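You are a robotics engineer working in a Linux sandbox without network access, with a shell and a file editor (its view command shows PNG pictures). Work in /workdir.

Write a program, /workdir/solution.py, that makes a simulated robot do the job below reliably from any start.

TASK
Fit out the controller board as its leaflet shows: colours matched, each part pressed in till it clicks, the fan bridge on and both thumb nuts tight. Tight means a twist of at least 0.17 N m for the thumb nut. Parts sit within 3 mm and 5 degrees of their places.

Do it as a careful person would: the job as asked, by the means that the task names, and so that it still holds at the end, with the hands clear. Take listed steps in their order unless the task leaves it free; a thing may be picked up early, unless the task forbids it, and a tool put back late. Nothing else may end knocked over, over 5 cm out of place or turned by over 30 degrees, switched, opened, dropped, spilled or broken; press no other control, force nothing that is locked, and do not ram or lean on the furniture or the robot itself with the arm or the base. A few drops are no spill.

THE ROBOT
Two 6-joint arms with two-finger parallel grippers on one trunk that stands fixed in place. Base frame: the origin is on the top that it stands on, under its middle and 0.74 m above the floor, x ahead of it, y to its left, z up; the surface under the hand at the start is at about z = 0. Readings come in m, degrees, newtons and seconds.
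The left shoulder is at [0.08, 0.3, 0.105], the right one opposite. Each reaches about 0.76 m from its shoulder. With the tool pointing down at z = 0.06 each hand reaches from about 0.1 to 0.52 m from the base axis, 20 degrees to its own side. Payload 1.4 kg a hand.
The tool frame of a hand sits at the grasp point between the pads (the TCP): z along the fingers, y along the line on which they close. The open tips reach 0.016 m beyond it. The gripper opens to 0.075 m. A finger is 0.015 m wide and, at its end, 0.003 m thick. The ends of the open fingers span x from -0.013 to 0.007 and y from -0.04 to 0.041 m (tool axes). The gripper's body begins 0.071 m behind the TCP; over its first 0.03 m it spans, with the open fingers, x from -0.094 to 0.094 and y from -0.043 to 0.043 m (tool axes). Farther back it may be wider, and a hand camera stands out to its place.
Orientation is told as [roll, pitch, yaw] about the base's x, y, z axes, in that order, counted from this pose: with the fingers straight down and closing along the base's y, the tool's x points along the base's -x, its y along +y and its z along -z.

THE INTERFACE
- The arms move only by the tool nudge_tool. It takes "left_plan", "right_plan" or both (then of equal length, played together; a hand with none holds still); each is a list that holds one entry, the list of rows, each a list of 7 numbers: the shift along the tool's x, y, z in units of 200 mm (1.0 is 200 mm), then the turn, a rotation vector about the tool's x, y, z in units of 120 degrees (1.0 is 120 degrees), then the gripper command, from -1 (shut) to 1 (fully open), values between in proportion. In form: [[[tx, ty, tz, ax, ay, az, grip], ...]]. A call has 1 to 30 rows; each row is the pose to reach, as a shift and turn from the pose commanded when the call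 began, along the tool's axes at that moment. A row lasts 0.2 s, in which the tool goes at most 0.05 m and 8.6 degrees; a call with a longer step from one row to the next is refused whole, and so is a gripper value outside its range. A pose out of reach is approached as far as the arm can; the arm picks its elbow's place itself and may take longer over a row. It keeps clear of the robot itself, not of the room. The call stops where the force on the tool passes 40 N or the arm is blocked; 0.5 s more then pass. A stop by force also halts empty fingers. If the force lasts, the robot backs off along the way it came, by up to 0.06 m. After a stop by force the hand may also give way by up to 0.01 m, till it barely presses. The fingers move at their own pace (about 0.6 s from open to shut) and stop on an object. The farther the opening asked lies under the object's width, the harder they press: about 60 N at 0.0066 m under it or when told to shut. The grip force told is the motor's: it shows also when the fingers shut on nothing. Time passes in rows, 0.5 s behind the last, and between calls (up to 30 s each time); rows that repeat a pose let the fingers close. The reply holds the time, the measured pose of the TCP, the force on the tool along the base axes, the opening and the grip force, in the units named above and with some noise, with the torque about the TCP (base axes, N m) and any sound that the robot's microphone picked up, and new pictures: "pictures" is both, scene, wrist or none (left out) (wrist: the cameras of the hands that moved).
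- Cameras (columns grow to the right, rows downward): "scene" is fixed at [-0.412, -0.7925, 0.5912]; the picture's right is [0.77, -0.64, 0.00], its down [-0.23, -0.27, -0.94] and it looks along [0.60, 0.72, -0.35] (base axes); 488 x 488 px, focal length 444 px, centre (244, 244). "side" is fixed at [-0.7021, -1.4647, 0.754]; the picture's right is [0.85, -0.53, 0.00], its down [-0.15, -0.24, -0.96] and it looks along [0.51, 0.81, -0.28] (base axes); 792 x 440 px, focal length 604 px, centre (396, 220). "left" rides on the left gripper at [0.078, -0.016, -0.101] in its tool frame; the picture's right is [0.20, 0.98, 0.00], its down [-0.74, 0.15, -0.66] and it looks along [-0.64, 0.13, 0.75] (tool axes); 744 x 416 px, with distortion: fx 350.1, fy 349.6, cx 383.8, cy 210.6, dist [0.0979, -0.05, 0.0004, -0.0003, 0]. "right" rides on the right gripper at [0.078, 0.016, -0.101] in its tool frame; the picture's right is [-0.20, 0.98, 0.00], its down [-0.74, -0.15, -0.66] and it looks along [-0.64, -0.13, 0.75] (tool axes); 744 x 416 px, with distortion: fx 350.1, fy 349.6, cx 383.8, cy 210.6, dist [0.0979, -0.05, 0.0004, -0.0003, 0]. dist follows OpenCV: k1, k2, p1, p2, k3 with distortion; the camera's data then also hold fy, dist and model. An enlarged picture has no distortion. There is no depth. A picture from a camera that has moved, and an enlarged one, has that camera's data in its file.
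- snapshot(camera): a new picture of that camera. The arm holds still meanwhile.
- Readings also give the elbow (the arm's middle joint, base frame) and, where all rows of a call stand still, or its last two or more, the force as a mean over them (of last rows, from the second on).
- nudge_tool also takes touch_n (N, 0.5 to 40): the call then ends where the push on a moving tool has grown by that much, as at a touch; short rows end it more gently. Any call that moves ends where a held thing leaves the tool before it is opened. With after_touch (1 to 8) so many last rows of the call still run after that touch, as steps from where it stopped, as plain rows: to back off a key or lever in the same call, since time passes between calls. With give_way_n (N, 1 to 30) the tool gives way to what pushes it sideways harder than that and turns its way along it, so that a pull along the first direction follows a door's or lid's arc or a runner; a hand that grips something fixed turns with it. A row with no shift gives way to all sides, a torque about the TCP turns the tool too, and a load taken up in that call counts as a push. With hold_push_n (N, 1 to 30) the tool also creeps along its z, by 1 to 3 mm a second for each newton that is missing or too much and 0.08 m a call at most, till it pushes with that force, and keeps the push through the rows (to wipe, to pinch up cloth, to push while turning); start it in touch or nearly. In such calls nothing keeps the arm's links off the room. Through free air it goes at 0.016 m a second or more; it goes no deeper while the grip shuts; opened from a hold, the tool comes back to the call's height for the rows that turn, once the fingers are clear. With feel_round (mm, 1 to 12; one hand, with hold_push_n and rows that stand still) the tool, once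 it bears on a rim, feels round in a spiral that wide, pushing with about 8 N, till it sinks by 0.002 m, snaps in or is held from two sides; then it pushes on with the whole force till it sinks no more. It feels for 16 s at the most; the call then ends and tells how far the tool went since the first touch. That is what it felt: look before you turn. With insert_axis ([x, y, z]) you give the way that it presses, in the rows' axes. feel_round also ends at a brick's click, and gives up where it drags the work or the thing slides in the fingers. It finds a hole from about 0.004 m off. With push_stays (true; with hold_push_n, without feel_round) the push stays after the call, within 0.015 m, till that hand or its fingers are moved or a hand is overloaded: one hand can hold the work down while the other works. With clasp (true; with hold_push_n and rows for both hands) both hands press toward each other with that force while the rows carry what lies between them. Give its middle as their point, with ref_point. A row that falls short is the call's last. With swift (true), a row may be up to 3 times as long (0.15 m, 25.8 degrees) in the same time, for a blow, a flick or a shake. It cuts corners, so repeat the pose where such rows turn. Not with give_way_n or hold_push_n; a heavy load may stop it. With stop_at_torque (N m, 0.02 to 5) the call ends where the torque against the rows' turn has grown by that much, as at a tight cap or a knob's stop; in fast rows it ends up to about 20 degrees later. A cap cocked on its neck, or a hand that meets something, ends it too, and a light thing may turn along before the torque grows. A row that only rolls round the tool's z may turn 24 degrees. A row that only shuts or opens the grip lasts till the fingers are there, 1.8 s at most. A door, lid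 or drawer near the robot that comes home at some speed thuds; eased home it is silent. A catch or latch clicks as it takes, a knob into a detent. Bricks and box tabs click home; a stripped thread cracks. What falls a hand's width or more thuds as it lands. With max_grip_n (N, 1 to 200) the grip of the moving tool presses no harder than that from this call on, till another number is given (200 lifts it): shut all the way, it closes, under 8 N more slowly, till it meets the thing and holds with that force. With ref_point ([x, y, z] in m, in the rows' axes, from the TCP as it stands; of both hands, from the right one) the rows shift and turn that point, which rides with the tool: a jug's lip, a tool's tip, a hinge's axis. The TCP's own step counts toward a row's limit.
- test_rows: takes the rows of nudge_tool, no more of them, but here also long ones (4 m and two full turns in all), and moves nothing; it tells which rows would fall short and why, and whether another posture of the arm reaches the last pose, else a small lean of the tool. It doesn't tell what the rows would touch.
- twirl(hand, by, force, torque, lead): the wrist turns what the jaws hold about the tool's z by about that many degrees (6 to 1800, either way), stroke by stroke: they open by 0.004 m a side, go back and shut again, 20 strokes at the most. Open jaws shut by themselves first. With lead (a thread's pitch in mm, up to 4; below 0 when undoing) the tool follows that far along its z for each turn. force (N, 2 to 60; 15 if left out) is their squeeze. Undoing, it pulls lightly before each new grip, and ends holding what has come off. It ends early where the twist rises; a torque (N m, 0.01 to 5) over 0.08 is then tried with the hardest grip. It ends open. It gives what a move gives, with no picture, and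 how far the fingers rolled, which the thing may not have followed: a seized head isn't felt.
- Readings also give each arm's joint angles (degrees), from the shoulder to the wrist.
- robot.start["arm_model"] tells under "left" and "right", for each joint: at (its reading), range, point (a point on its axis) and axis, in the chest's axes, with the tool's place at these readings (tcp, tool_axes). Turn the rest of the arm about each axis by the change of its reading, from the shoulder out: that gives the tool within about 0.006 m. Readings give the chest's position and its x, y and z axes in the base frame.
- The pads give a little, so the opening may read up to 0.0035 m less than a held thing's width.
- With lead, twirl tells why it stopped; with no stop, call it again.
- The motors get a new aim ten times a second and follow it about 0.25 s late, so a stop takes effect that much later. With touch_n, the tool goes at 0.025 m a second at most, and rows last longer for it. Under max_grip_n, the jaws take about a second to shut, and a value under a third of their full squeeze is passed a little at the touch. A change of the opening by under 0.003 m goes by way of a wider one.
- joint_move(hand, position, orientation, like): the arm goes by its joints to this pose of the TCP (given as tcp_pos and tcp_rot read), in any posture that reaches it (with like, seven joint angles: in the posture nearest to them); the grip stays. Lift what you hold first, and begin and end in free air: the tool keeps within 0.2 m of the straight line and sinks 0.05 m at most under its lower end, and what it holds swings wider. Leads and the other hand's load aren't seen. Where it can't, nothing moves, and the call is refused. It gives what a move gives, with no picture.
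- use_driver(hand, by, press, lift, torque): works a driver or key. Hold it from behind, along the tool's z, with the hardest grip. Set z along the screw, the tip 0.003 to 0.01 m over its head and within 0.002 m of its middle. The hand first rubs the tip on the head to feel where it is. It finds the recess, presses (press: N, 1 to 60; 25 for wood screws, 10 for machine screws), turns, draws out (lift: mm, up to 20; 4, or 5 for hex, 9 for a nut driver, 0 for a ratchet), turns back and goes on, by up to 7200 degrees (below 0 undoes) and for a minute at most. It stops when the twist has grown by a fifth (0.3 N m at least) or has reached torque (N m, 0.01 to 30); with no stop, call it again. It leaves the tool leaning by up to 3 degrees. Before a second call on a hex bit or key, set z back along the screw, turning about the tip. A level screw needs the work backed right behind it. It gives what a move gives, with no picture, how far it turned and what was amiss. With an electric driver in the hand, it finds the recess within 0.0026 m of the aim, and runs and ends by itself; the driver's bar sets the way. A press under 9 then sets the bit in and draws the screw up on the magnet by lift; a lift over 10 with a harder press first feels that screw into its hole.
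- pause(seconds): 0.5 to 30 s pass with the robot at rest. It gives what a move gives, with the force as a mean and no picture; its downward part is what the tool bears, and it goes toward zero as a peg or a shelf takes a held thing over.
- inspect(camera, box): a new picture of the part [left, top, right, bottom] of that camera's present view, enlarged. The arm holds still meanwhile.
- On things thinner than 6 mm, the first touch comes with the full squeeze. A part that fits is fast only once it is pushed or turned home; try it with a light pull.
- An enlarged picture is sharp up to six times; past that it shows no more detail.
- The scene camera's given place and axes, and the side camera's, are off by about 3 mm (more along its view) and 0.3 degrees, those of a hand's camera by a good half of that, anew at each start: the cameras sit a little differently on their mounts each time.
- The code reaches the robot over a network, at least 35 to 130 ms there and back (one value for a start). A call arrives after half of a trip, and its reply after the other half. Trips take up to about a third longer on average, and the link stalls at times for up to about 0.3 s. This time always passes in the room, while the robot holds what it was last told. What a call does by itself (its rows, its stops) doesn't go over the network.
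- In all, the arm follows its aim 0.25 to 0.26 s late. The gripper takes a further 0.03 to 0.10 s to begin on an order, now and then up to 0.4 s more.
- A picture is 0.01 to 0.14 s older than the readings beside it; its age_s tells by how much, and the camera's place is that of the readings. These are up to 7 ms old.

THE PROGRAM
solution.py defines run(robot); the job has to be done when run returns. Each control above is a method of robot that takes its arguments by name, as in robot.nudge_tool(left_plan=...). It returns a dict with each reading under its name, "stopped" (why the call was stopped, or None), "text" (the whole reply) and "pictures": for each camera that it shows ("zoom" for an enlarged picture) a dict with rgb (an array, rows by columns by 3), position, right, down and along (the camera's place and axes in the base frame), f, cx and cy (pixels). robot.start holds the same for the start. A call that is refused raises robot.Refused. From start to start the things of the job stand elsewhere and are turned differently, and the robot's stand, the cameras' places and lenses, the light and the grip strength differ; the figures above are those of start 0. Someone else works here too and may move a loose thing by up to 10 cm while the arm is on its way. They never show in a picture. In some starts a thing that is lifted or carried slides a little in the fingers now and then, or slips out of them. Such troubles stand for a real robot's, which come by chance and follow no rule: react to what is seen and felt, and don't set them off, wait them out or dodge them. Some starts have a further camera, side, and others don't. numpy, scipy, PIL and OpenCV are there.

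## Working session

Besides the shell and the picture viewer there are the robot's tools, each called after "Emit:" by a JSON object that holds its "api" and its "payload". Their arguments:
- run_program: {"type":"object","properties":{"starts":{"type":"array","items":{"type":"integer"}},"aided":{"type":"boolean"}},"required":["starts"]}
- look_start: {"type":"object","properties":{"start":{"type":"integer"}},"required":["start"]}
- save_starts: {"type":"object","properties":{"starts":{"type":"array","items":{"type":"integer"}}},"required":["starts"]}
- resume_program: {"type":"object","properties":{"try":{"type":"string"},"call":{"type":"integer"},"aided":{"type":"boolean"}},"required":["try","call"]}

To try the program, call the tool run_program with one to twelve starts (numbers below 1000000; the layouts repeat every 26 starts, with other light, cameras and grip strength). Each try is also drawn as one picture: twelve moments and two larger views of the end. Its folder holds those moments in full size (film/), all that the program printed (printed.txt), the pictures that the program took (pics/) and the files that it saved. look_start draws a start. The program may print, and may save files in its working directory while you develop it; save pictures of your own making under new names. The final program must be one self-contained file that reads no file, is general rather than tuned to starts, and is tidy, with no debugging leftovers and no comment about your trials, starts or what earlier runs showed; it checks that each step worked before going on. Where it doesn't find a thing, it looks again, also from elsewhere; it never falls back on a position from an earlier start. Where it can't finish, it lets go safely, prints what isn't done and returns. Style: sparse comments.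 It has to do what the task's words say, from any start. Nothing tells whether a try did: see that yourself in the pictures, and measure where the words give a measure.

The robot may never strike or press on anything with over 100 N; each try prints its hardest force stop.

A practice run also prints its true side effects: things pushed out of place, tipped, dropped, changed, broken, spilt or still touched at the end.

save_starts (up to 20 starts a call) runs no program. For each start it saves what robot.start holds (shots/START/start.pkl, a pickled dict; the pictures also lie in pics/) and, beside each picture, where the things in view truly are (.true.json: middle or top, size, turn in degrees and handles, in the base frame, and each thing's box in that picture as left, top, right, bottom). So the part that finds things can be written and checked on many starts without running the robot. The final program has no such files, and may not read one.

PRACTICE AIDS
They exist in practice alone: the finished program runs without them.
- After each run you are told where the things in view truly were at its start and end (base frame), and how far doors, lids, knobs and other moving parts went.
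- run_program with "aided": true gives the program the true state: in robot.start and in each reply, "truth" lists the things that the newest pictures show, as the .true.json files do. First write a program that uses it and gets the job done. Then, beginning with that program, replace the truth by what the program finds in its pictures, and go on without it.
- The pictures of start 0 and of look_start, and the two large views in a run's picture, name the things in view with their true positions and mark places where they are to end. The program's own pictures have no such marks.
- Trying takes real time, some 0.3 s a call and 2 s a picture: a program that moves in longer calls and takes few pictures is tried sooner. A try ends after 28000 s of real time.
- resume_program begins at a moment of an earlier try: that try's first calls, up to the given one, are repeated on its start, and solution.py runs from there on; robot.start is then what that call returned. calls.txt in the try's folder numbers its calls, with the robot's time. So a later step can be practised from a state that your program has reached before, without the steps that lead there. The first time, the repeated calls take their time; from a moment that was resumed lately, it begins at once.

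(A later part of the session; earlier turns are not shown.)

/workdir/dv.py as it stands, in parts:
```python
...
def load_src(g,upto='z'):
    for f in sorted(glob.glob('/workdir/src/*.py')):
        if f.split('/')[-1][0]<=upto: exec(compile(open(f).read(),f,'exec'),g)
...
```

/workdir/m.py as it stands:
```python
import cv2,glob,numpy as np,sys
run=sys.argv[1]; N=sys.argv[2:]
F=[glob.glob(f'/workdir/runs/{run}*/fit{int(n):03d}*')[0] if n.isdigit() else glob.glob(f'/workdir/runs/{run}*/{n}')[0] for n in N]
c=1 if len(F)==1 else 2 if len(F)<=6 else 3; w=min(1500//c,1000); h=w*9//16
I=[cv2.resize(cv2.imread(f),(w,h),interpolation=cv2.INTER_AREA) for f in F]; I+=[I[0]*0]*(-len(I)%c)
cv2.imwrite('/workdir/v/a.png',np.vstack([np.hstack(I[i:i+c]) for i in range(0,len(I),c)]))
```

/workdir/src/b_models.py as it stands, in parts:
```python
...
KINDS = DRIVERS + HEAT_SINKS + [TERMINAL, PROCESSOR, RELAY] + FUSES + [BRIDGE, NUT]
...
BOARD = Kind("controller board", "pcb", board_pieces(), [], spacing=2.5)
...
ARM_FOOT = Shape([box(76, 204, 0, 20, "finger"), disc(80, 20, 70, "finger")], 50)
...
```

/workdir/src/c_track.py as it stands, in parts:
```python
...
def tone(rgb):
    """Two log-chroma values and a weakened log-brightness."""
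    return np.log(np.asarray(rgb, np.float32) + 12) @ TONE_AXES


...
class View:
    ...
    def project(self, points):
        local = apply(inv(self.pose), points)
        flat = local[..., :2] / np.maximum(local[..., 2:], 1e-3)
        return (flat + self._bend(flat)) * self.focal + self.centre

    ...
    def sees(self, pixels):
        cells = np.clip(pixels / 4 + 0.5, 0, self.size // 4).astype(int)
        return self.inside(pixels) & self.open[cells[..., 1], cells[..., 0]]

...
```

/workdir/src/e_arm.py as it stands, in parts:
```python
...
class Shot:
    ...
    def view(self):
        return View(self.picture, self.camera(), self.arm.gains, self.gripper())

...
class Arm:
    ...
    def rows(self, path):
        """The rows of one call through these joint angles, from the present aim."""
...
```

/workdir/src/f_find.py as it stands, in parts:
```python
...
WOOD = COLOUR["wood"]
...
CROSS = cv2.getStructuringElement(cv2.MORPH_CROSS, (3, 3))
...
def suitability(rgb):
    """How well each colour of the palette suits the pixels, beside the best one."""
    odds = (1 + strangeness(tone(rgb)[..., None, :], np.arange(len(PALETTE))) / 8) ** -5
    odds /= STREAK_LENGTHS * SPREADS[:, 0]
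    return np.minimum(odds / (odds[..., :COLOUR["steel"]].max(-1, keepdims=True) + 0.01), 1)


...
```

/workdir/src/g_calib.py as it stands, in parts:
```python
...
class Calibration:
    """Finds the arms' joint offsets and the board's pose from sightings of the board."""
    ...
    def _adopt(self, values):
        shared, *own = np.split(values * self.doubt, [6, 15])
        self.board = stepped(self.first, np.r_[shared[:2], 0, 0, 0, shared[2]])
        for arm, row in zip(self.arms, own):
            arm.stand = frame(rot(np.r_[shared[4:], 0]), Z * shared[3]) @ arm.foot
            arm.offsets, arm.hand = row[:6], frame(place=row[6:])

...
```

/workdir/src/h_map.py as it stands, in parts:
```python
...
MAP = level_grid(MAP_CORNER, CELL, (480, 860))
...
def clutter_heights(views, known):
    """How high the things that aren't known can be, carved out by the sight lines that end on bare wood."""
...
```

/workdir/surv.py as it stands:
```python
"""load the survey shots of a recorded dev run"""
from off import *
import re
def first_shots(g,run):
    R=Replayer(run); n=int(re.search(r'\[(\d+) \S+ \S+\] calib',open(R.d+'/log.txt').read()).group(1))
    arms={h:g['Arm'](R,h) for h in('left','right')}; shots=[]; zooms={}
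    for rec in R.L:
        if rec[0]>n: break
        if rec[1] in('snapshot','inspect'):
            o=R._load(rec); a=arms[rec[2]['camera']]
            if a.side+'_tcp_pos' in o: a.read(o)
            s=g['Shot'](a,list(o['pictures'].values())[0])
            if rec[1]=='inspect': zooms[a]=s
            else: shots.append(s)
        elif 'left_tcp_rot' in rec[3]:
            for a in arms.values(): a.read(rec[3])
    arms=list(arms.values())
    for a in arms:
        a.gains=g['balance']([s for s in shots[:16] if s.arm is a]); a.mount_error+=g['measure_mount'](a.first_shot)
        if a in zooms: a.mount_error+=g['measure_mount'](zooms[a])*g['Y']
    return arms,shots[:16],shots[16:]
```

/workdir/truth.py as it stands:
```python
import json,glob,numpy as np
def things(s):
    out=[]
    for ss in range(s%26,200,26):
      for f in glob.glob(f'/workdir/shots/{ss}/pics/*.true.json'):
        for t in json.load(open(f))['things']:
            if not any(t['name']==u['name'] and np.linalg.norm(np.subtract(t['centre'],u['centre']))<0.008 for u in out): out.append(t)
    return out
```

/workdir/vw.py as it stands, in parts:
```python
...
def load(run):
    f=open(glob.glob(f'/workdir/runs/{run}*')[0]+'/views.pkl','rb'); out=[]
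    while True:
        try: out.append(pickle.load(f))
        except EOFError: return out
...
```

```bash
cd /workdir; cat src/c_track.py; cat src/e_arm.py
```

```text
# ---------------------------------------------------------------- pictures and edge tracking

TONE_AXES = np.array([[0.707, -0.707, 0], [0.408, 0.408, -0.816], [0.2, 0.2, 0.2]], np.float32).T


def tone(rgb):
    """Two log-chroma values and a weakened log-brightness."""
    return np.log(np.asarray(rgb, np.float32) + 12) @ TONE_AXES


TONES, STREAKS, SPREADS = np.split(np.float32(list(PALETTE.values())), [3, 5], axis=1)
STREAK_LENGTHS = np.linalg.norm(STREAKS, axis=1)
WOOD_RGB = np.array([190, 160, 115])


def camera_frame(picture):
    axes = np.array([picture["right"], picture["down"], picture["along"]]).T
    return frame(nearest_rotation(axes), picture["position"])


class View:
    """A colour-balanced picture with its lens and its camera's pose in the room."""

    def __init__(self, picture, pose, gains, gripper=()):
        self.image = picture["rgb"].astype(np.float32) * np.float32(gains)
        self.size = np.array(self.image.shape[1::-1])
        self.focal = np.array([picture["f"], picture.get("fy", picture["f"])])
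        self.centre = np.array([picture["cx"], picture["cy"]]) - 0.5
        self.lens = np.array(picture.get("dist", np.zeros(5)), float)
        self.pose = pose
        self.open = ~self.covered(gripper, 4)

    def covered(self, bodies, stride):
        """Where the bodies show, a little generously, at every so many pixels."""
        counts = self.size[::-1] // stride + 1
        pixels = np.indices(counts).reshape(2, -1).T[:, ::-1] * float(stride)
        hits = np.isfinite(cast(bodies, self.pose[:3, 3], self.rays(pixels))[0])
        return ndimage.binary_dilation(hits.reshape(counts), iterations=2)

    def _bend(self, flat):
        k1, k2, p1, p2, _ = self.lens
        x, y = flat[..., 0], flat[..., 1]
        r2 = np.minimum(x * x + y * y, 2.0)
        radial = flat * (k1 * r2 + k2 * r2 * r2)[..., None]
        return radial + np.stack([2 * p1 * x * y + p2 * (r2 + 2 * x * x), p1 * (r2 + 2 * y * y) + 2 * p2 * x * y], -1)

    def project(self, points):
        local = apply(inv(self.pose), points)
        flat = local[..., :2] / np.maximum(local[..., 2:], 1e-3)
        return (flat + self._bend(flat)) * self.focal + self.centre

    def rays(self, pixels):
        bent = flat = (pixels - self.centre) / self.focal
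        for _ in range(4 if self.lens.any() else 0):
            flat = bent - self._bend(flat)
        return unit(np.concatenate([flat, np.ones_like(flat[..., :1])], -1)) @ self.pose[:3, :3].T

    def inside(self, pixels, margin=3):
        return ((pixels > margin) & (pixels < self.size - 1 - margin)).all(-1)

    def sees(self, pixels):
        cells = np.clip(pixels / 4 + 0.5, 0, self.size // 4).astype(int)
        return self.inside(pixels) & self.open[cells[..., 1], cells[..., 0]]

    def sample(self, pixels):
        return cv2.remap(self.image, np.float32(pixels), None, cv2.INTER_LINEAR, borderMode=cv2.BORDER_REPLICATE)

    def pixel_size(self, point):
        return np.linalg.norm(point - self.pose[:3, 3]) / self.focal[0]


def strangeness(tones, colours):
    """The squared distance of the tones from the palette's colours, in units of their spread."""
    x, y, light = np.moveaxis(tones - TONES[colours], -1, 0)
    cosine, sine = np.moveaxis(STREAKS[colours], -1, 0) / STREAK_LENGTHS[colours]
    return (((x * cosine + y * sine) / STREAK_LENGTHS[colours]) ** 2
            + ((x * sine - y * cosine) / SPREADS[colours, 0]) ** 2 + (light / SPREADS[colours, 1]) ** 2)


def likeness(tones, colours):
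    return (1 + strangeness(tones, colours) / 20) ** -2


class Outline:
    """The edges of a body that a view should show, with the colours on their two sides."""

    def __init__(self, view, shape, pose, others):
        self.view = view
        rows, turn, eye = shape.trace, pose[:3, :3], view.pose[:3, 3]
        sight = unit(rows[:, :3] - apply(inv(pose), eye))
        n1, n2 = rows[:, 6:9], rows[:, 9:12]
        front1, front2 = (n1 * sight).sum(1) < 0, (n2 * sight).sum(1) < 0
        rim = front1 != front2
        keep = rim | (front1 & ((n1 * n2).sum(1) < 0.8))
        keep &= view.inside(view.project(apply(pose, rows[:, :3])))
        keep &= np.abs((rows[:, 3:6] * sight).sum(1)) < 0.97
        rows, sight, n1, n2, rim = rows[keep], sight[keep], n1[keep], n2[keep], rim[keep]
        outward = unit(cross(rows[:, 3:6], sight))
        outward *= np.sign((outward * (n1 + n2)).sum(1) + 1e-9)[:, None]
        sharp = apply(pose, rows[:, :3])
        pixels = view.project(sharp)
        tangent = unit(view.project(sharp + rows[:, 3:6] @ turn.T * 1e-4) - pixels)
        normals = np.c_[tangent[:, 1], -tangent[:, 0]]
        normals *= np.sign(((view.project(sharp + outward @ turn.T * 1e-4) - pixels) * normals).sum(1))[:, None]
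        aside = np.clip(0.5 * MM / view.pixel_size(apply(pose, shape.centre)), 1.2, 3.0)
        rays = view.rays(np.vstack([pixels, pixels - aside * normals, pixels + aside * normals]))
        reach, colour, face, _ = (np.split(a, 3) for a in cast([(shape, pose)] + others, eye, rays))
        depth = np.linalg.norm(sharp - eye, axis=1)
        stepped_back = np.minimum(reach[2], 9) > depth + 3 * MM
        shaded = ((face[1] * face[2]).sum(1) < 0.8) | stepped_back
        keep = (reach[0] > depth - 0.4 * MM) & (np.abs(reach[1] - depth) < 4 * MM) & (reach[2] > depth - 4 * MM)
        keep &= (colour[1] != colour[2]) | shaded
        rounded = rows[:, :3] + rows[:, 12:13] * (np.where(rim[:, None], outward, unit(n1 + n2)) - n1 - n2)
        self.points, self.normals = rounded[keep], normals[keep]
        self.inner, self.outer = colour[1][keep], colour[2][keep]

    def search(self, pose, span):
        """Looks across each edge for its place; gives the pixels found and their weights."""
        view, count = self.view, len(self.points)
        if not count:
            return np.zeros((0, 2)), np.zeros(0)
        world = apply(pose, self.points)
        span = max(span / view.pixel_size(world.mean(0)), 2.0)
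        stride = max(span / 12, 0.75)
        half = int(np.ceil(span / stride))
        offsets = np.arange(-half - 3, half + 4) * stride
        pixels = view.project(world)
        colours = view.sample(pixels[:, None] + offsets[:, None] * self.normals[:, None])
        tones = tone(colours)
        change = (tones[:, 1:-5] + tones[:, 2:-4] - tones[:, 4:-2] - tones[:, 5:-1]) / 2
        expected = TONES[self.inner] - TONES[self.outer]
        same = (self.inner == self.outer)[:, None]
        contrast = np.where(same, np.abs(change[..., 2]), (change * unit(expected)[:, None]).sum(2))
        usual = np.where(same, 0.35, 0.1 + 0.5 * np.linalg.norm(expected, axis=1)[:, None])
        contrast = np.clip(contrast / usual, 0, 1.5)
        match = ((0.1 + 0.9 * likeness(tones[:, :-6], self.inner[:, None]))
                 * (0.4 + 0.6 * likeness(tones[:, 6:], self.outer[:, None])))
        score = contrast * match
        best = (score * np.exp(-0.7 * (offsets[3:-3] / span) ** 2)).argmax(1)
        rows = np.arange(count)[:, None]
        window = colours[rows, best[:, None] + np.arange(7)]
        slope = (np.diff(window, axis=1) * unit(window[:, 5] - window[:, 1])[:, None]).sum(2)
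        slope = np.maximum(slope - 0.3 * slope.max(1, keepdims=True), 0) ** 2 + 1e-9
        found = offsets[best + 3] + stride * (slope @ (np.arange(6) - 2.5)) / slope.sum(1)
        weights = np.minimum(score[rows[:, 0], best], 1.0) * view.inside(pixels)
        return pixels + found[:, None] * self.normals, np.where(weights > 0.08, weights, 0)

    def errors(self, pose, pixels):
        """The distances to the pixels found, in metres, and how a step of the pose changes them."""
        view = self.view
        world = apply(pose, self.points)
        local = apply(inv(view.pose), world)
        scale = local[:, 2] / view.focal[0]
        errors = ((pixels - view.project(world)) * self.normals).sum(1) * scale
        push = np.c_[self.normals, -(self.normals * local[:, :2]).sum(1) / local[:, 2]] @ view.pose[:3, :3].T
        return errors, np.c_[push, cross(world - pose[:3, 3], push)], scale


class Fit:
    """A body's pose, drawn from a guess onto the edges in the views."""

    def __init__(self, views, shape, guess, doubt, others=(), spans=(4, 2, 1, 0.6), axes=np.eye(6), start=None):
        self.pose, self.quality, self.count, self.sought = guess if start is None else start, 0.0, 0, 0.0
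        prior = axes @ np.diag(1 / np.square(doubt)) @ axes.T
        self.information = np.zeros((6, 6))
        traced_at = None
        for span in np.array(spans) * MM:
            if traced_at is None or np.abs(step_between(traced_at, self.pose) * [1, 1, 1, .03, .03, .03]).max() > MM:
                outlines = [Outline(view, shape, self.pose, list(others)) for view in views]
                outlines, traced_at = [o for o in outlines if len(o.points)], self.pose
            if not outlines:
                return
            found = [o.search(self.pose, span) for o in outlines]
            strength = np.concatenate([weights for _, weights in found])
            for softness in (0.6, 0.3, 0.2):
                errors, slopes, scale = map(np.concatenate, zip(*(
                    o.errors(self.pose, pixels) for o, (pixels, _) in zip(outlines, found))))
                noise = 0.1 * MM + 0.5 * scale
                agreement = 1 / (1 + (errors / np.maximum(softness * span, noise)) ** 2) ** 2
                weights = strength * agreement / (3 * np.maximum(0.1 * span, noise)) ** 2
                self.information = slopes.T @ (slopes * weights[:, None])
                pull = slopes.T @ (weights * errors) - prior @ step_between(guess, self.pose)
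                self.pose = stepped(self.pose, np.linalg.solve(self.information + prior, pull))
            worth = np.concatenate([np.where(o.inner != o.outer, 1, 0.2) for o in outlines])
            close = (strength > 0.15) & (np.abs(errors) < 0.25 * MM + scale)
            self.count, self.sought = int(close.sum()), worth.sum()
            self.quality = worth[close].sum() / (self.sought + 3)
            self.outlines, self.found = outlines, found  #dev


# ---------------------------------------------------------------- one arm and its camera

WIDE_OPEN = 0.075
JOINT_PLAY = np.array([0.3, 0.65, -0.6, 0.35, 0.35, 0.35]) * DEG
JOINT_SAG = np.array([0, 0.08, 0.15, 0.05, 0, 0]) * DEG
SHAKE = (3, -2.5, 2, -1.6, 1.3, -1, 0.6, 0)
Pop = namedtuple("Pop", "spot with_click")


class Halted(Exception):
    """A move ended early."""


class Shot:
    """A picture with what is needed to place it again after a new calibration."""

    def __init__(self, arm, picture):
        self.arm, self.picture, self.joints, self.gap = arm, picture, arm.joints, arm.gap
        self.mount = inv(arm.reading) @ camera_frame(picture)

    def tool(self):
        return self.arm.pose_at(self.joints)

    def camera(self):
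        return self.tool() @ shifted(self.mount, self.arm.mount_error)

    def view(self):
        return View(self.picture, self.camera(), self.arm.gains, self.gripper())

    def gripper(self, gap=None):
        tool, half = self.tool(), (gap or self.gap) / 2
        return [(FINGERS[side], tool @ frame(place=Y * side * half)) for side in FINGERS] + [(PALM, tool)]


class Arm:
    """Joint angles are as the motors read them; poses are true ones, as far as calibrated."""

    def __init__(self, robot, side):
        self.robot, self.side, self.sign = robot, side, 1 if side == "left" else -1
        self.foot = frame(place=(0.06, 0.3 * self.sign, 0))
        self.stand, self.offsets, self.hand = self.foot, np.zeros(6), np.eye(4)
        self.mount_error, self.gains = np.zeros(3), np.ones(3)
        self.opening, self.clicks, self.pops = WIDE_OPEN, 0, []
        self.read(robot.start)
        self.first_shot = Shot(self, robot.start["pictures"][side])
        self.aim, self.adrift = self.joints, True

    def read(self, reply):
        turn = Rotation.from_euler("xyz", reply[f"{self.side}_tcp_rot"], degrees=True).as_matrix()
        self.reading = frame(turn @ DOWN, reply[f"{self.side}_tcp_pos"])
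        self.joints = inverse(inv(self.foot) @ self.reading)
        self.gap = reply[f"{self.side}_finger_gap"]
        self.twist = reply[f"{self.side}_wrist_torque"][2]
        self.reply = reply

    def call(self, control, **arguments):
        """Uses a control of the robot; counts clicks, and notes where a catch is heard to let go."""
        try:
            reply = getattr(self.robot, control)(**arguments)
        except self.robot.Refused as refusal:
            raise Halted(str(refusal)) from refusal
        if f"{self.side}_tcp_pos" in reply:
            self.read(reply)
        self.clicks += "snap" in reply["text"]
        if "pop" in reply["text"]:
            self.pops.append(Pop(apply(self.pose, 0.015 * Z), "snap" in reply["text"]))
            dev("  POP", "snap" in reply["text"])  #dev
        return reply

    def posture(self, degrees):
        """Joint angles given for the right arm, mirrored for the left."""
        joints = np.array(degrees, float)
        return (joints if self.sign < 0 else joints * [-1, 1, 1, 1, -1, -1] + [0, 0, 0, 0, 180, 0]) * DEG

    def pose_at(self, joints):
        return self.stand @ forward(joints + self.offsets) @ self.hand

    def joints_for(self, poses, least_bend=0.0):
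        return inverse(inv(self.stand) @ poses @ inv(self.hand), least_bend) - self.offsets

    @property
    def pose(self):
        return self.pose_at(self.joints)

    def anchor(self):
        """Makes the commanded pose known again by commanding the present one."""
        if self.adrift:
            self.aim = np.clip(self.joints, JOINT_RANGE[0] + DEG / 2, JOINT_RANGE[1] - DEG / 2)
            pose = self.foot @ forward(self.aim)
            angles = Rotation.from_matrix(pose[:3, :3] @ DOWN).as_euler("xyz", degrees=True)
            with contextlib.suppress(Halted):
                self.call("joint_move", hand=self.side, position=pose[:3, 3].tolist(), orientation=angles.tolist(),
                          like=list(self.reply[f"{self.side}_joint angles"]))
                self.adrift = False

    def rows(self, path):
        """The rows of one call through these joint angles, from the present aim."""
        rows, turn = [], np.zeros(3)
        for step in inv(forward(self.aim)) @ forward(np.array(path)):
            turn = min((rotvec(step) - laps * 2 * np.pi * unit(rotvec(step)) for laps in (0, 1)),
                       key=lambda choice: np.linalg.norm(choice - turn))
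            rows.append([*step[:3, 3] / 0.2, *turn / (120 * DEG), 2 * self.opening / WIDE_OPEN - 1])
        return np.array(rows)

    def allows(self, stations):
        """False if the robot finds that the way through these joint angles brings it too near itself."""
        if self.adrift or abs(self.gap - self.opening) > 0.002:
            self.grip(self.opening)
        path = np.array(stations)[np.unique(np.linspace(0, len(stations) - 1, 30).astype(int))]
        with contextlib.suppress(Halted):
            verdict = self.call("test_rows", **{f"{self.side}_plan": [self.rows(path).tolist()]})["text"]
            dev("   ", verdict[:200])  #dev
            return "would meet" not in verdict
        return True

    def divide(self, stations, pace):
        """Joint angles for each row through the stations, at most pace apart."""
        path, last = [], self.aim
        for station in np.clip(np.reshape(stations, (-1, 6)), JOINT_RANGE[0] + DEG / 2, JOINT_RANGE[1] - DEG / 2):
            poses = forward(np.linspace(last, station, 7))
            steps = np.array([step_between(a, b) for a, b in zip(poses, poses[1:])])
            share = max(np.linalg.norm(steps[:, :3], axis=1).max() / pace,
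                        np.linalg.norm(steps[:, 3:], axis=1).max() / (8 * DEG))
            path += list(np.linspace(last, station, int(6 * share) + 2)[1:])
            last = station
        return path

    def play(self, stations, pace=0.04, **options):
        """Moves through the joint angles."""
        self.anchor()
        path = self.divide(stations, pace)
        while path:
            turns = np.abs(np.array(path[:30]) - self.aim).sum(1)
            count = max(1, int(np.cumprod(turns < 170 * DEG).sum()))
            plan = {f"{self.side}_plan": [self.rows(path[:count]).tolist()]}
            self.call("nudge_tool", pictures="none", **plan, **options)
            self.aim, path = path[count - 1], path[count:]
            if self.reply["stopped"] or "out of reach" in self.reply["text"]:
                self.adrift = True
                raise Halted(self.reply["stopped"] or "out of reach")

    def line(self, start, end):
        """Joint angles along a straight line of the tool."""
        change = step_between(start, end)
        count = int(np.linalg.norm(change[:3]) / 0.01) + 1
        poses = np.array([stepped(start, change * k / count) for k in range(1, count + 1)])
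        return list(self.joints_for(poses, 10 * DEG))

    def settling(self, joints, strength=1.0):
        """A dying shake that takes the joints' friction out of where the arm comes to rest."""
        return [joints - JOINT_SAG + JOINT_PLAY * swing * strength for swing in SHAKE]

    def home_in(self, lead, joints):
        """Moves through the lead to the joint angles, and shakes again while the tool rests off its mark."""
        aim = joints
        for _ in range(3):
            self.play(lead + self.settling(aim, 0.75))
            miss = (self.pose - self.pose_at(joints))[:3, 3]
            if not 1.3 * MM < np.linalg.norm(miss * [0.6, 0.6, 1]) < 6 * MM:
                break
            lead, aim = [], aim - (self.joints - joints) / 2
        return miss

    def pushing(self, joints, force):
        """The aim that makes the tool at these joint angles push with this force."""
        return joints + jacobian(joints + self.offsets)[:3].T @ force / JOINT_STIFFNESS

    def grip(self, opening):
        self.opening = opening
        self.play([self.joints if self.adrift else self.aim] * 3)

    def snapshot(self):
        return Shot(self, self.call("snapshot", camera=self.side)["pictures"][self.side])

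    def zoom(self, point, radius):
        """An enlarged shot of the ball round the point."""
        whole = self.first_shot
        view = View(whole.picture, self.pose @ shifted(whole.mount, self.mount_error), self.gains)
        half = view.size / 2 * np.clip(radius / view.pixel_size(point) / (view.size[1] / 2), 0.2, 0.9)
        middle = np.clip(view.project(point), half, view.size - half)
        corners = [int(value) for value in (*(middle - half), *(middle + half))]
        return Shot(self, self.call("inspect", camera=self.side, box=corners)["pictures"]["zoom"])
```

```bash
cd /workdir; python m.py 038_start47 14 15 16 17; cp v/a.png v/b.png; python - <<'E'
import cv2,numpy as np
a=cv2.imread('runs/043_start125/pics/000_side.png'); print(a.shape)
cv2.imwrite('v/a.png',cv2.resize(a,None,fx=1.8,fy=1.8,interpolation=cv2.INTER_CUBIC))
E
cat off.py | head -40; cat c5.py
```

```text
(440, 792, 3)
"""offline loading of recorded surveys"""
from dv import *
from devlib import *
def survey(g,run):
    R=Replayer(run); arms={h:g['Arm'](R,h) for h in('left','right')}; shots=[]
    for rec in R.L:
        if rec[1] in('snapshot','inspect'):
            o=R._load(rec); a=arms[rec[2]['camera']]
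            shots.append(g['Shot'](a,list(o['pictures'].values())[0]))
        elif 'left_tcp_rot' in rec[3]:
            for a in arms.values(): a.read(rec[3])
    return list(arms.values()),shots
STARTS=(0,1,2,5,8,11,14,15,19,23)
def runname(s): return f'013_start{s}'
def calibrated(g,s):
    arms,shots=survey(g,runname(s)); B,A=pickle.load(open('/workdir/v/cal13.pkl','rb'))[s]
    for a,x in zip(arms,A): a.gains,a.mount_error,a.stand,a.offsets,a.hand=x
    return arms,shots,B
from surv import *
import sys
from truth import things
load_src(globals(),'k')
def dev(*a): pass
def stock(run,show=True):
    arms,shots,closer=first_shots(globals(),run)
    f=f'v/cal_{run}.pkl'
    if not os.path.exists(f):
        C=Calibration(arms,locate_board(shots)); C.take(shots); C.take(closer); C.take(shots+closer)
        pickle.dump((C.board,[(a.gains,a.mount_error,a.stand,a.offsets,a.hand) for a in arms]),open(f,'wb'))
    B,A=pickle.load(open(f,'rb'))
    for a,x in zip(arms,A): a.gains,a.mount_error,a.stand,a.offsets,a.hand=x
    job=Bench.__new__(Bench); job.arms=arms; job.parts=[]; job.filled=[]; job.refuted=[]; job.assembly=BOARD.shape
    job.calibration=type('C',(),dict(board=B))
    t=time.time(); job.take_stock(shots+closer)
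    T=things(int(run.split('start')[1])); out=[]
    for p in job.parts:
        d=min([np.linalg.norm(np.subtract(t['centre'][:2],p.middle[:2])) for t in T if t['name']==p.kind.name],default=-1e-3)
        if p.merit<.62 or d>.03 or p.kind is NUT or p.pose[2,2]<.999: out.append((p.kind.name,(p.middle[:2]*1e3).round().astype(int).tolist(),round(float(p.merit),2),round(float(p.pose[2,2]),2),round(d*1e3)))
    print(run,len(job.parts),round(time.time()-t),'s',out,flush=True)
    pickle.dump(([(p.kind.name,p.pose,p.merit) for p in job.parts],np.float16(job.clutter)),open(f'v/stock_{run}.pkl','wb'))
    if show:
        tot=0;w=1e-3
        for s in shots:
            v=s.view(); px=v.project(MAP+Z*.008); m=v.sees(px)/np.linalg.norm(MAP-v.pose[:3,3],axis=2)**6; tot=tot+v.sample(px)*m[...,None]; w=w+m
        im=np.uint8(np.clip(tot/w[...,None],0,255))[...,::-1].copy()
        cs,_=cv2.findContours(np.uint8(job.clutter>0),cv2.RETR_LIST,cv2.CHAIN_APPROX_NONE); 
        im=cv2.resize(im,None,fx=2,fy=2,interpolation=cv2.INTER_CUBIC); cv2.drawContours(im,[c*2 for c in cs],-1,(0,0,255),1)
        for p in job.parts:
            r,c=map_cells(p.middle); cv2.circle(im,(int(c)*2,int(r)*2),16,(255,255,255),1)
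        cv2.imwrite('v/a.png',im[::-1,::-1])
import os
if __name__=='__main__':
    for run in sys.argv[1:]: stock(run,len(sys.argv)==2)
```

View /workdir/v/b.png

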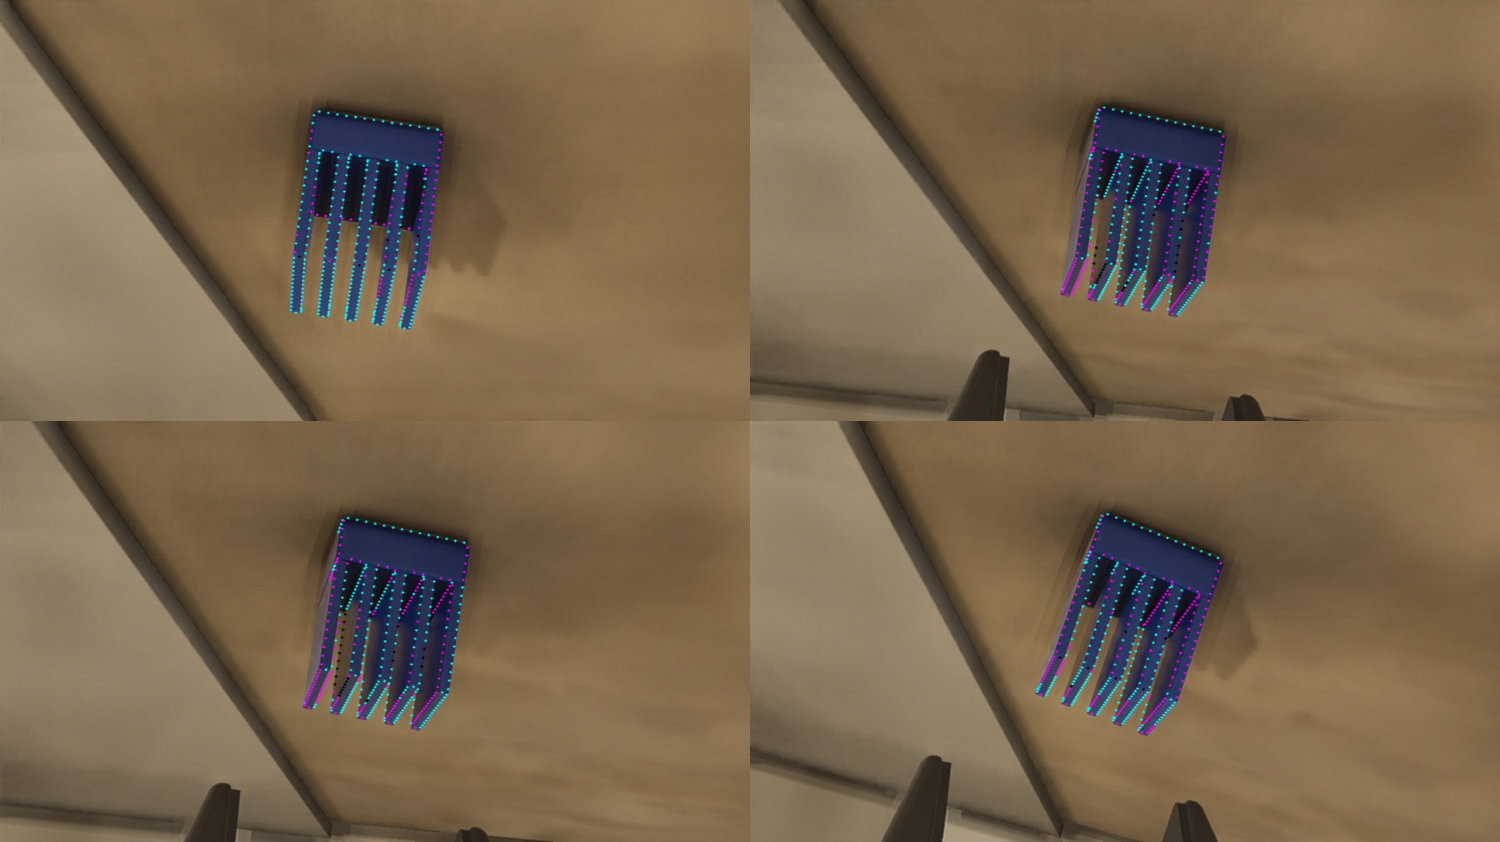

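```bash
cd /workdir; cat q10.py; python q10.py 041_start125 255 264; python - <<'E'
import pickle,numpy as np
np.set_printoptions(precision=3,suppress=True)
f=open('runs/041_start125/examines.pkl','rb')
while True:
    try: r=pickle.load(f)
    except EOFError: break
    if r['i'] in (20,22,26): print(r['i'],r['n'],r['tool'][:3,3],r['former'][:3,3])
f=open('runs/038_start47/examines.pkl','rb')
while True:
    try: r=pickle.load(f)
    except EOFError: break
    if r['i'] in (14,15): print(r['i'],r['n'],r['tool'],r['camera'][:3,3],r['former'],r['found'][:3,3])
E
```

```text
import sys,re,numpy as np
from devlib import records
d,R=records(sys.argv[1]); a,b=map(int,sys.argv[2:4]); L=[l for l in open(d+'/log.txt') if re.match(r'\[\d+ ',l)]
for n,name,kw,o in R:
    if a<=n<=b:
        s='left' if 'left_plan' in kw else 'right'; h=[l[7:] for l in o.get('text','').split('\n') if l.startswith('heard')]
        if name=='nudge_tool': rows=np.array(kw[s+'_plan'][0]); print(n,s[0],len(rows),'g%.2f'%rows[-1,6],o[s+'_finger_gap'],o[s+'_tcp_pos'],o[s+'_ft_force'],kw.get('max_grip_n',''),*h,(o['stopped'] or '')[:70])
        else: print(n,name,*h)
        for l in L:
            if int(l[1:].split()[0])==n: print('      ',l.split('] ',1)[1].strip()[:130])
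255 l 3 g-0.44 0.0209 [0.3706, 0.2691, 0.0541] [0.9, -1.1, 1.4]  
256 l 3 g-0.44 0.0209 [0.3691, 0.2694, 0.0732] [-1.3, -0.2, -1.4]  
       CHECKPOINT 5 call 256
       plan blue heat sink left (0, 0, 1, -40, 0, 0) final True cost 3.4
257 l 11 g-0.36 0.0237 [0.5619, 0.3792, 0.059] [-14.1, -6.4, -1.1]  
258 l 12 g-0.36 0.023 [0.562, 0.4223, 0.0585] [-19.3, -6.3, 5.0]  
259 inspect
       examine 22 blue heat sink 0.36 0.47 [ 4.9  5.8  0.2  0.  -0.  17.8]
260 l 7 g-0.89 0.0042 [0.5059, 0.4836, 0.1404] [0.5, -0.5, -0.3]  
261 snapshot
262 l 17 g-0.89 0.0042 [0.5322, 0.3638, 0.1399] [5.7, -0.4, 2.8]  
263 snapshot
       found again [452.6 631.2   8.5] 0.5043 1.0
       TROUBLE blue heat sink Failed('it is not where it was')
264 l 28 g-0.89 0.0042 [0.4292, 0.6331, 0.0871] [-5.5, -9.4, -2.6]  
20 246 [0.493 0.286 0.05 ] [0.493 0.288 0.   ]
22 259 [0.566 0.411 0.059] [0.627 0.433 0.   ]
26 400 [0.516 0.481 0.049] [0.518 0.479 0.   ]
14 160 [[-0.674  0.46   0.577  0.62 ]
 [ 0.353  0.888 -0.295  0.438]
 [-0.649  0.005 -0.761  0.054]
 [ 0.     0.     0.     1.   ]] [0.499 0.48  0.083] [[ 0.461 -0.888  0.     0.624]
 [ 0.888  0.461  0.     0.434]
 [-0.     0.     1.     0.   ]
 [ 0.     0.     0.     1.   ]] [0.627 0.431 0.001]
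15 162 [[-0.66   0.368  0.655  0.613]
 [ 0.26   0.93  -0.261  0.438]
 [-0.705 -0.002 -0.709  0.045]
 [ 0.     0.     0.     1.   ]] [0.487 0.468 0.064] [[ 0.371 -0.929 -0.     0.627]
 [ 0.929  0.371 -0.     0.431]
 [ 0.    -0.     1.     0.001]
 [ 0.     0.     0.     1.   ]] [0.627 0.432 0.002]
```

```bash
cd /workdir; cat surv.py; ls v/cal_* | tr '\n' ' '; ls runs | tail -40 | tr '\n' ' '; grep -n "PALETTE = " -A18 src/a_geo.py
```

```text
"""load the survey shots of a recorded dev run"""
from off import *
import re
def first_shots(g,run):
    R=Replayer(run); n=int(re.search(r'\[(\d+) \S+ \S+\] calib',open(R.d+'/log.txt').read()).group(1))
    arms={h:g['Arm'](R,h) for h in('left','right')}; shots=[]; zooms={}
    for rec in R.L:
        if rec[0]>n: break
        if rec[1] in('snapshot','inspect'):
            o=R._load(rec); a=arms[rec[2]['camera']]
            if a.side+'_tcp_pos' in o: a.read(o)
            s=g['Shot'](a,list(o['pictures'].values())[0])
            if rec[1]=='inspect': zooms[a]=s
            else: shots.append(s)
        elif 'left_tcp_rot' in rec[3]:
            for a in arms.values(): a.read(rec[3])
    arms=list(arms.values())
    for a in arms:
        a.gains=g['balance']([s for s in shots[:16] if s.arm is a]); a.mount_error+=g['measure_mount'](a.first_shot)
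        if a in zooms: a.mount_error+=g['measure_mount'](zooms[a])*g['Y']
    return arms,shots[:16],shots[16:]
v/cal_027_start66.pkl v/cal_028_start60.pkl v/cal_029_start38.pkl v/cal_029_start39.pkl v/cal_031_start47.pkl v/cal_035_start42.pkl v/cal_035_start48.pkl v/cal_035_start51.pkl v/cal_035_start53.pkl v/cal_035_start54.pkl 031_start47 031_start48 031_start50 031_start51 031_start53 031_start54 032_start54 033_start54 034_start54 035_start42 035_start48 035_start51 035_start53 035_start54 035_start67 036_start54 037_start47 038_start47 038_start48 038_start51 038_start84 038_start87 038_start92 039_start100 039_start101 039_start102 039_start103 039_start104 039_start97 040_start27 040_start28 040_start29 040_start30 041_start103 041_start110 041_start113 041_start118 041_start121 041_start125 043_start125 98:PALETTE = {
99-    "wood": (0.115, 0.33, 2.95, 0.01, 0.045, 0.025, 0.25), "red": (0.63, 0.53, 2.55, 0.17, 0.09, 0.06, 0.28),
100-    "blue": (-0.11, -0.37, 2.58, 0.08, 0.18, 0.05, 0.28), "yellow": (0.18, 0.85, 2.72, 0.02, 0.2, 0.045, 0.3),
101-    "purple": (0.29, -0.2, 2.56, 0.055, -0.13, 0.055, 0.28), "green": (-0.35, 0.3, 2.72, 0.12, 0.015, 0.055, 0.28),
102-    "teal": (-0.43, -0.13, 2.7, 0.15, 0.1, 0.055, 0.28), "orange": (0.48, 0.82, 2.78, 0.05, 0.13, 0.045, 0.25),
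103-    "pcb": (-0.26, 0.15, 2.52, 0.09, 0.025, 0.05, 0.22), "black": (0.055, 0.12, 2.35, 0.015, 0.07, 0.04, 0.22),
104-    "pale": (0.048, 0.14, 3.02, 0.012, 0.055, 0.032, 0.22), "finger": (0.04, 0.1, 2.55, 0.012, 0.055, 0.03, 0.2),
105-    "steel": (0.048, 0.14, 2.92, 0.012, 0.055, 0.03, 0.45),
106-}
107-COLOUR = {name: index for index, name in enumerate(PALETTE)}
108-
109-
110-class Piece:
111-    """A convex solid of one colour; its corners are given in mm."""
112-
113-    def __init__(self, corners, colour, bevel=0.0, traced=True):
114-        self.corners = np.array(corners, float) * MM
115-        self.colour, self.bevel, self.traced = COLOUR[colour], bevel * MM, traced
116-        hull = ConvexHull(self.corners)
```

```bash
cd /workdir; for d in runs/0{27,28,29,31,35,38,40,41}_*; do [ -f $d/ck00.pkl ] && [ -f $d/replies.pkl ] && echo -n "$(basename $d) "; done; echo; cat > cl.py <<'E'
from surv import *
import sys,os
load_src(globals(),'j')
def dev(*a): pass
K={k.name:k for k in KINDS}
def scene(run):
    arms,shots,closer=first_shots(globals(),run)
    d=pickle.load(open(sorted(glob.glob(f'runs/{run}/ck*.pkl'))[0],'rb'))
    C=Calibration(arms,d['first']); C.values=d['values']; C._adopt(C.values)
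    known=[(BOARD.shape,C.board)]+[(ARM_FOOT,a.foot) for a in arms]+[(K[n].shape,P) for n,P,m,f in d['parts']]
    return [s.view() for s in shots+closer],known,np.float32(d['clutter'])
if __name__=='__main__':
    V,known,c=scene(sys.argv[1]); rows=[]
    for i in map(int,sys.argv[2:]):
        v=V[i]; im=v.image[::2,::2]; t=tone(im); m=suitability(im)[...,WOOD]>0.6
        rows.append(np.hstack([np.uint8(np.clip(im,0,255))[...,::-1],cv2.applyColorMap(np.uint8(np.clip((t[...,1]-.1)/.3,0,1)*255),cv2.COLORMAP_JET),cv2.applyColorMap(np.uint8(np.clip((t[...,0]-.02)/.14,0,1)*255),cv2.COLORMAP_JET),np.uint8(m)[...,None]*np.uint8([255]*3)]))
    cv2.imwrite('v/a.png',np.vstack(rows))
E
python cl.py 041_start125 0 1 2 4 5
```

```text
027_start33 027_start66 028_start29 028_start30 028_start31 028_start59 028_start60 028_start78 029_start36 029_start37 029_start38 029_start39 029_start42 029_start67 031_start47 031_start48 031_start50 031_start51 031_start53 031_start54 035_start42 035_start48 035_start51 035_start53 035_start54 035_start67 038_start47 038_start48 038_start51 038_start84 038_start87 038_start92 040_start27 040_start28 041_start103 041_start110 041_start113 041_start118 041_start121 041_start125 
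```

View /workdir/v/a.png

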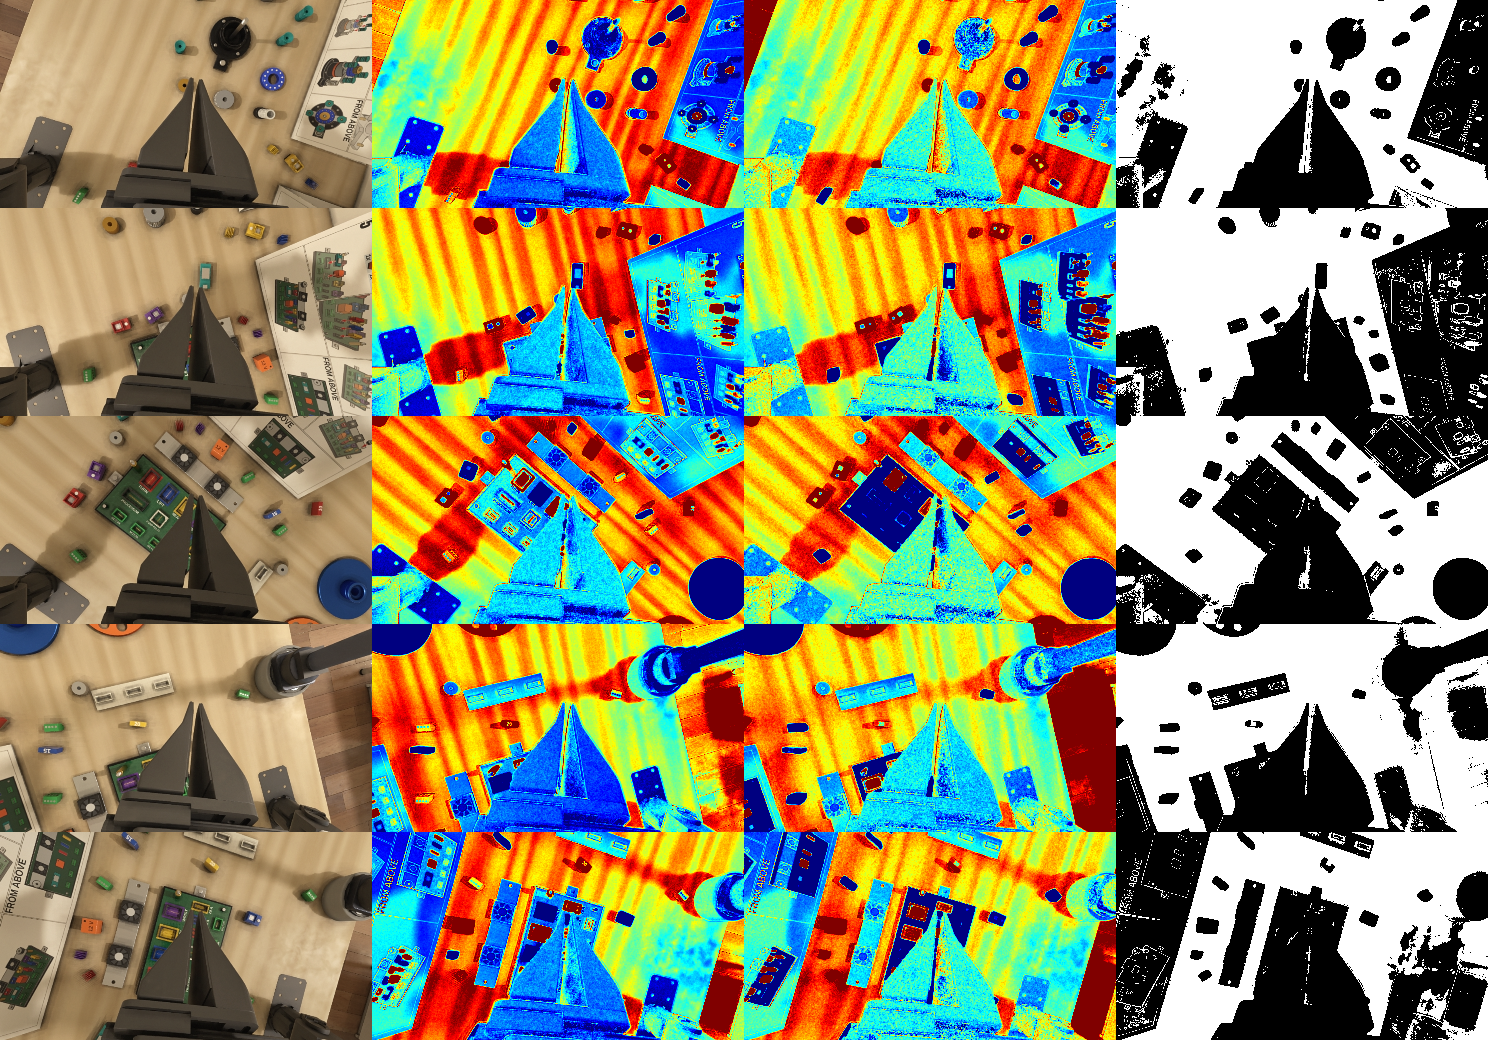

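```bash
cd /workdir; mkdir -p old/src_1345; cp src/*.py old/src_1345/; cat > cl2.py <<'E'
from cl import *
def bare_wood(view,known):
    image = view.image[::2, ::2][:view.size[1] // 2, :view.size[0] // 2]
    covered = view.covered(known, 2)[:view.size[1] // 2, :view.size[0] // 2]
    wood = suitability(image)[..., WOOD] > 0.6
    patches, count = ndimage.label(ndimage.binary_opening(wood | covered, np.ones((3, 3))))
    warm = ndimage.mean(tone(image)[..., 1], patches*wood, np.arange(count + 1)) > 0.26
    return warm[patches] & (patches > 0) | covered
def new_heights(views, known):
    bare = [bare_wood(v,known) for v in views]
    heights = np.zeros(MAP.shape[:2], np.float32)
    solid = np.ones(heights.shape, bool)
    for level in np.arange(0.002, 0.1, 0.004):
        points = MAP[solid] + Z * level
        seen, free = np.zeros((2, len(points)))
        for view, mask in zip(views, bare):
            pixels = view.project(points)
            shown = view.sees(pixels)
            columns, rows = (pixels[shown] / 2 + 0.5).astype(int).T
            seen += shown
            free[shown] += mask[rows, columns]
        solid[solid] = (free <= 0.3 * seen) & ((seen > 0) | (level < 0.03))
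        heights[solid] = level + 0.002
    return cv2.morphologyEx(heights, cv2.MORPH_OPEN, CROSS)
def col(c): return cv2.applyColorMap(np.uint8(np.clip(c/0.1,0,1)*255),cv2.COLORMAP_JET)[::-1,::-1][:380,40:-40]
if __name__=='__main__':
    rows=[]
    for run in sys.argv[1:]:
        V,known,c=scene(run); a=clutter_heights(V,known); b=new_heights(V,known)
        pickle.dump((np.float16(a),np.float16(b)),open(f'v/cl_{run}.pkl','wb'))
        rows.append(np.hstack([col(a),col(b)]))
    cv2.imwrite('v/a.png',np.vstack(rows))
E
time python cl2.py 041_start125 041_start103 038_start47 2>&1 | grep -v Warn | tail -3
```

```text
  return sum / np.asanyarray(count).astype(np.float64)
real	1m22.097s
user	2m27.613s
sys	0m0.521s
```

View /workdir/v/a.png

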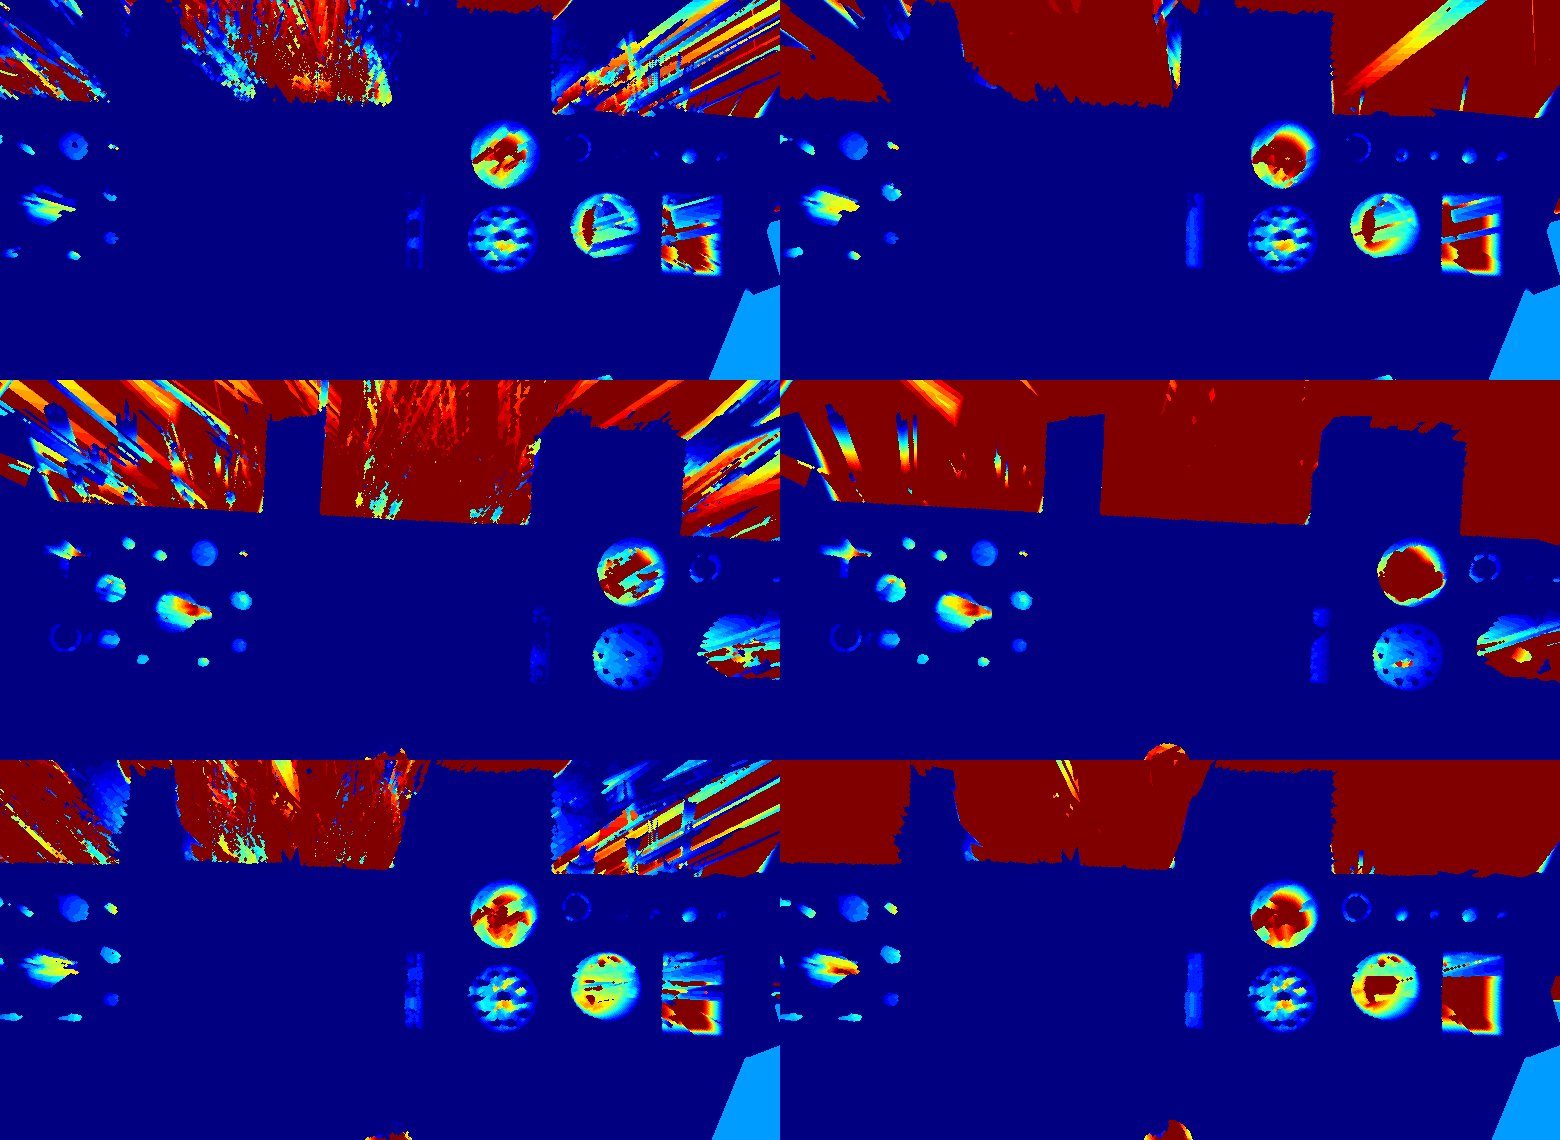

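```bash
cd /workdir; python - <<'E'
import cv2,numpy as np
a=cv2.imread('shots/125/pics/000_scene.png')[140:400,230:488]
cv2.imwrite('v/a.png',cv2.resize(a,None,fx=4,fy=4,interpolation=cv2.INTER_CUBIC))
E
cat shots/125/pics/000_scene.json
```

```text
{"position": [-0.5778, -0.5528, 1.3233], "right": [0.7798, -0.6261, 0.0], "down": [-0.3779, -0.4706, -0.7973], "along": [0.4992, 0.6217, -0.6036], "f": 538.5, "cx": 244.0, "cy": 244.0, "age_s": 0.109}
```

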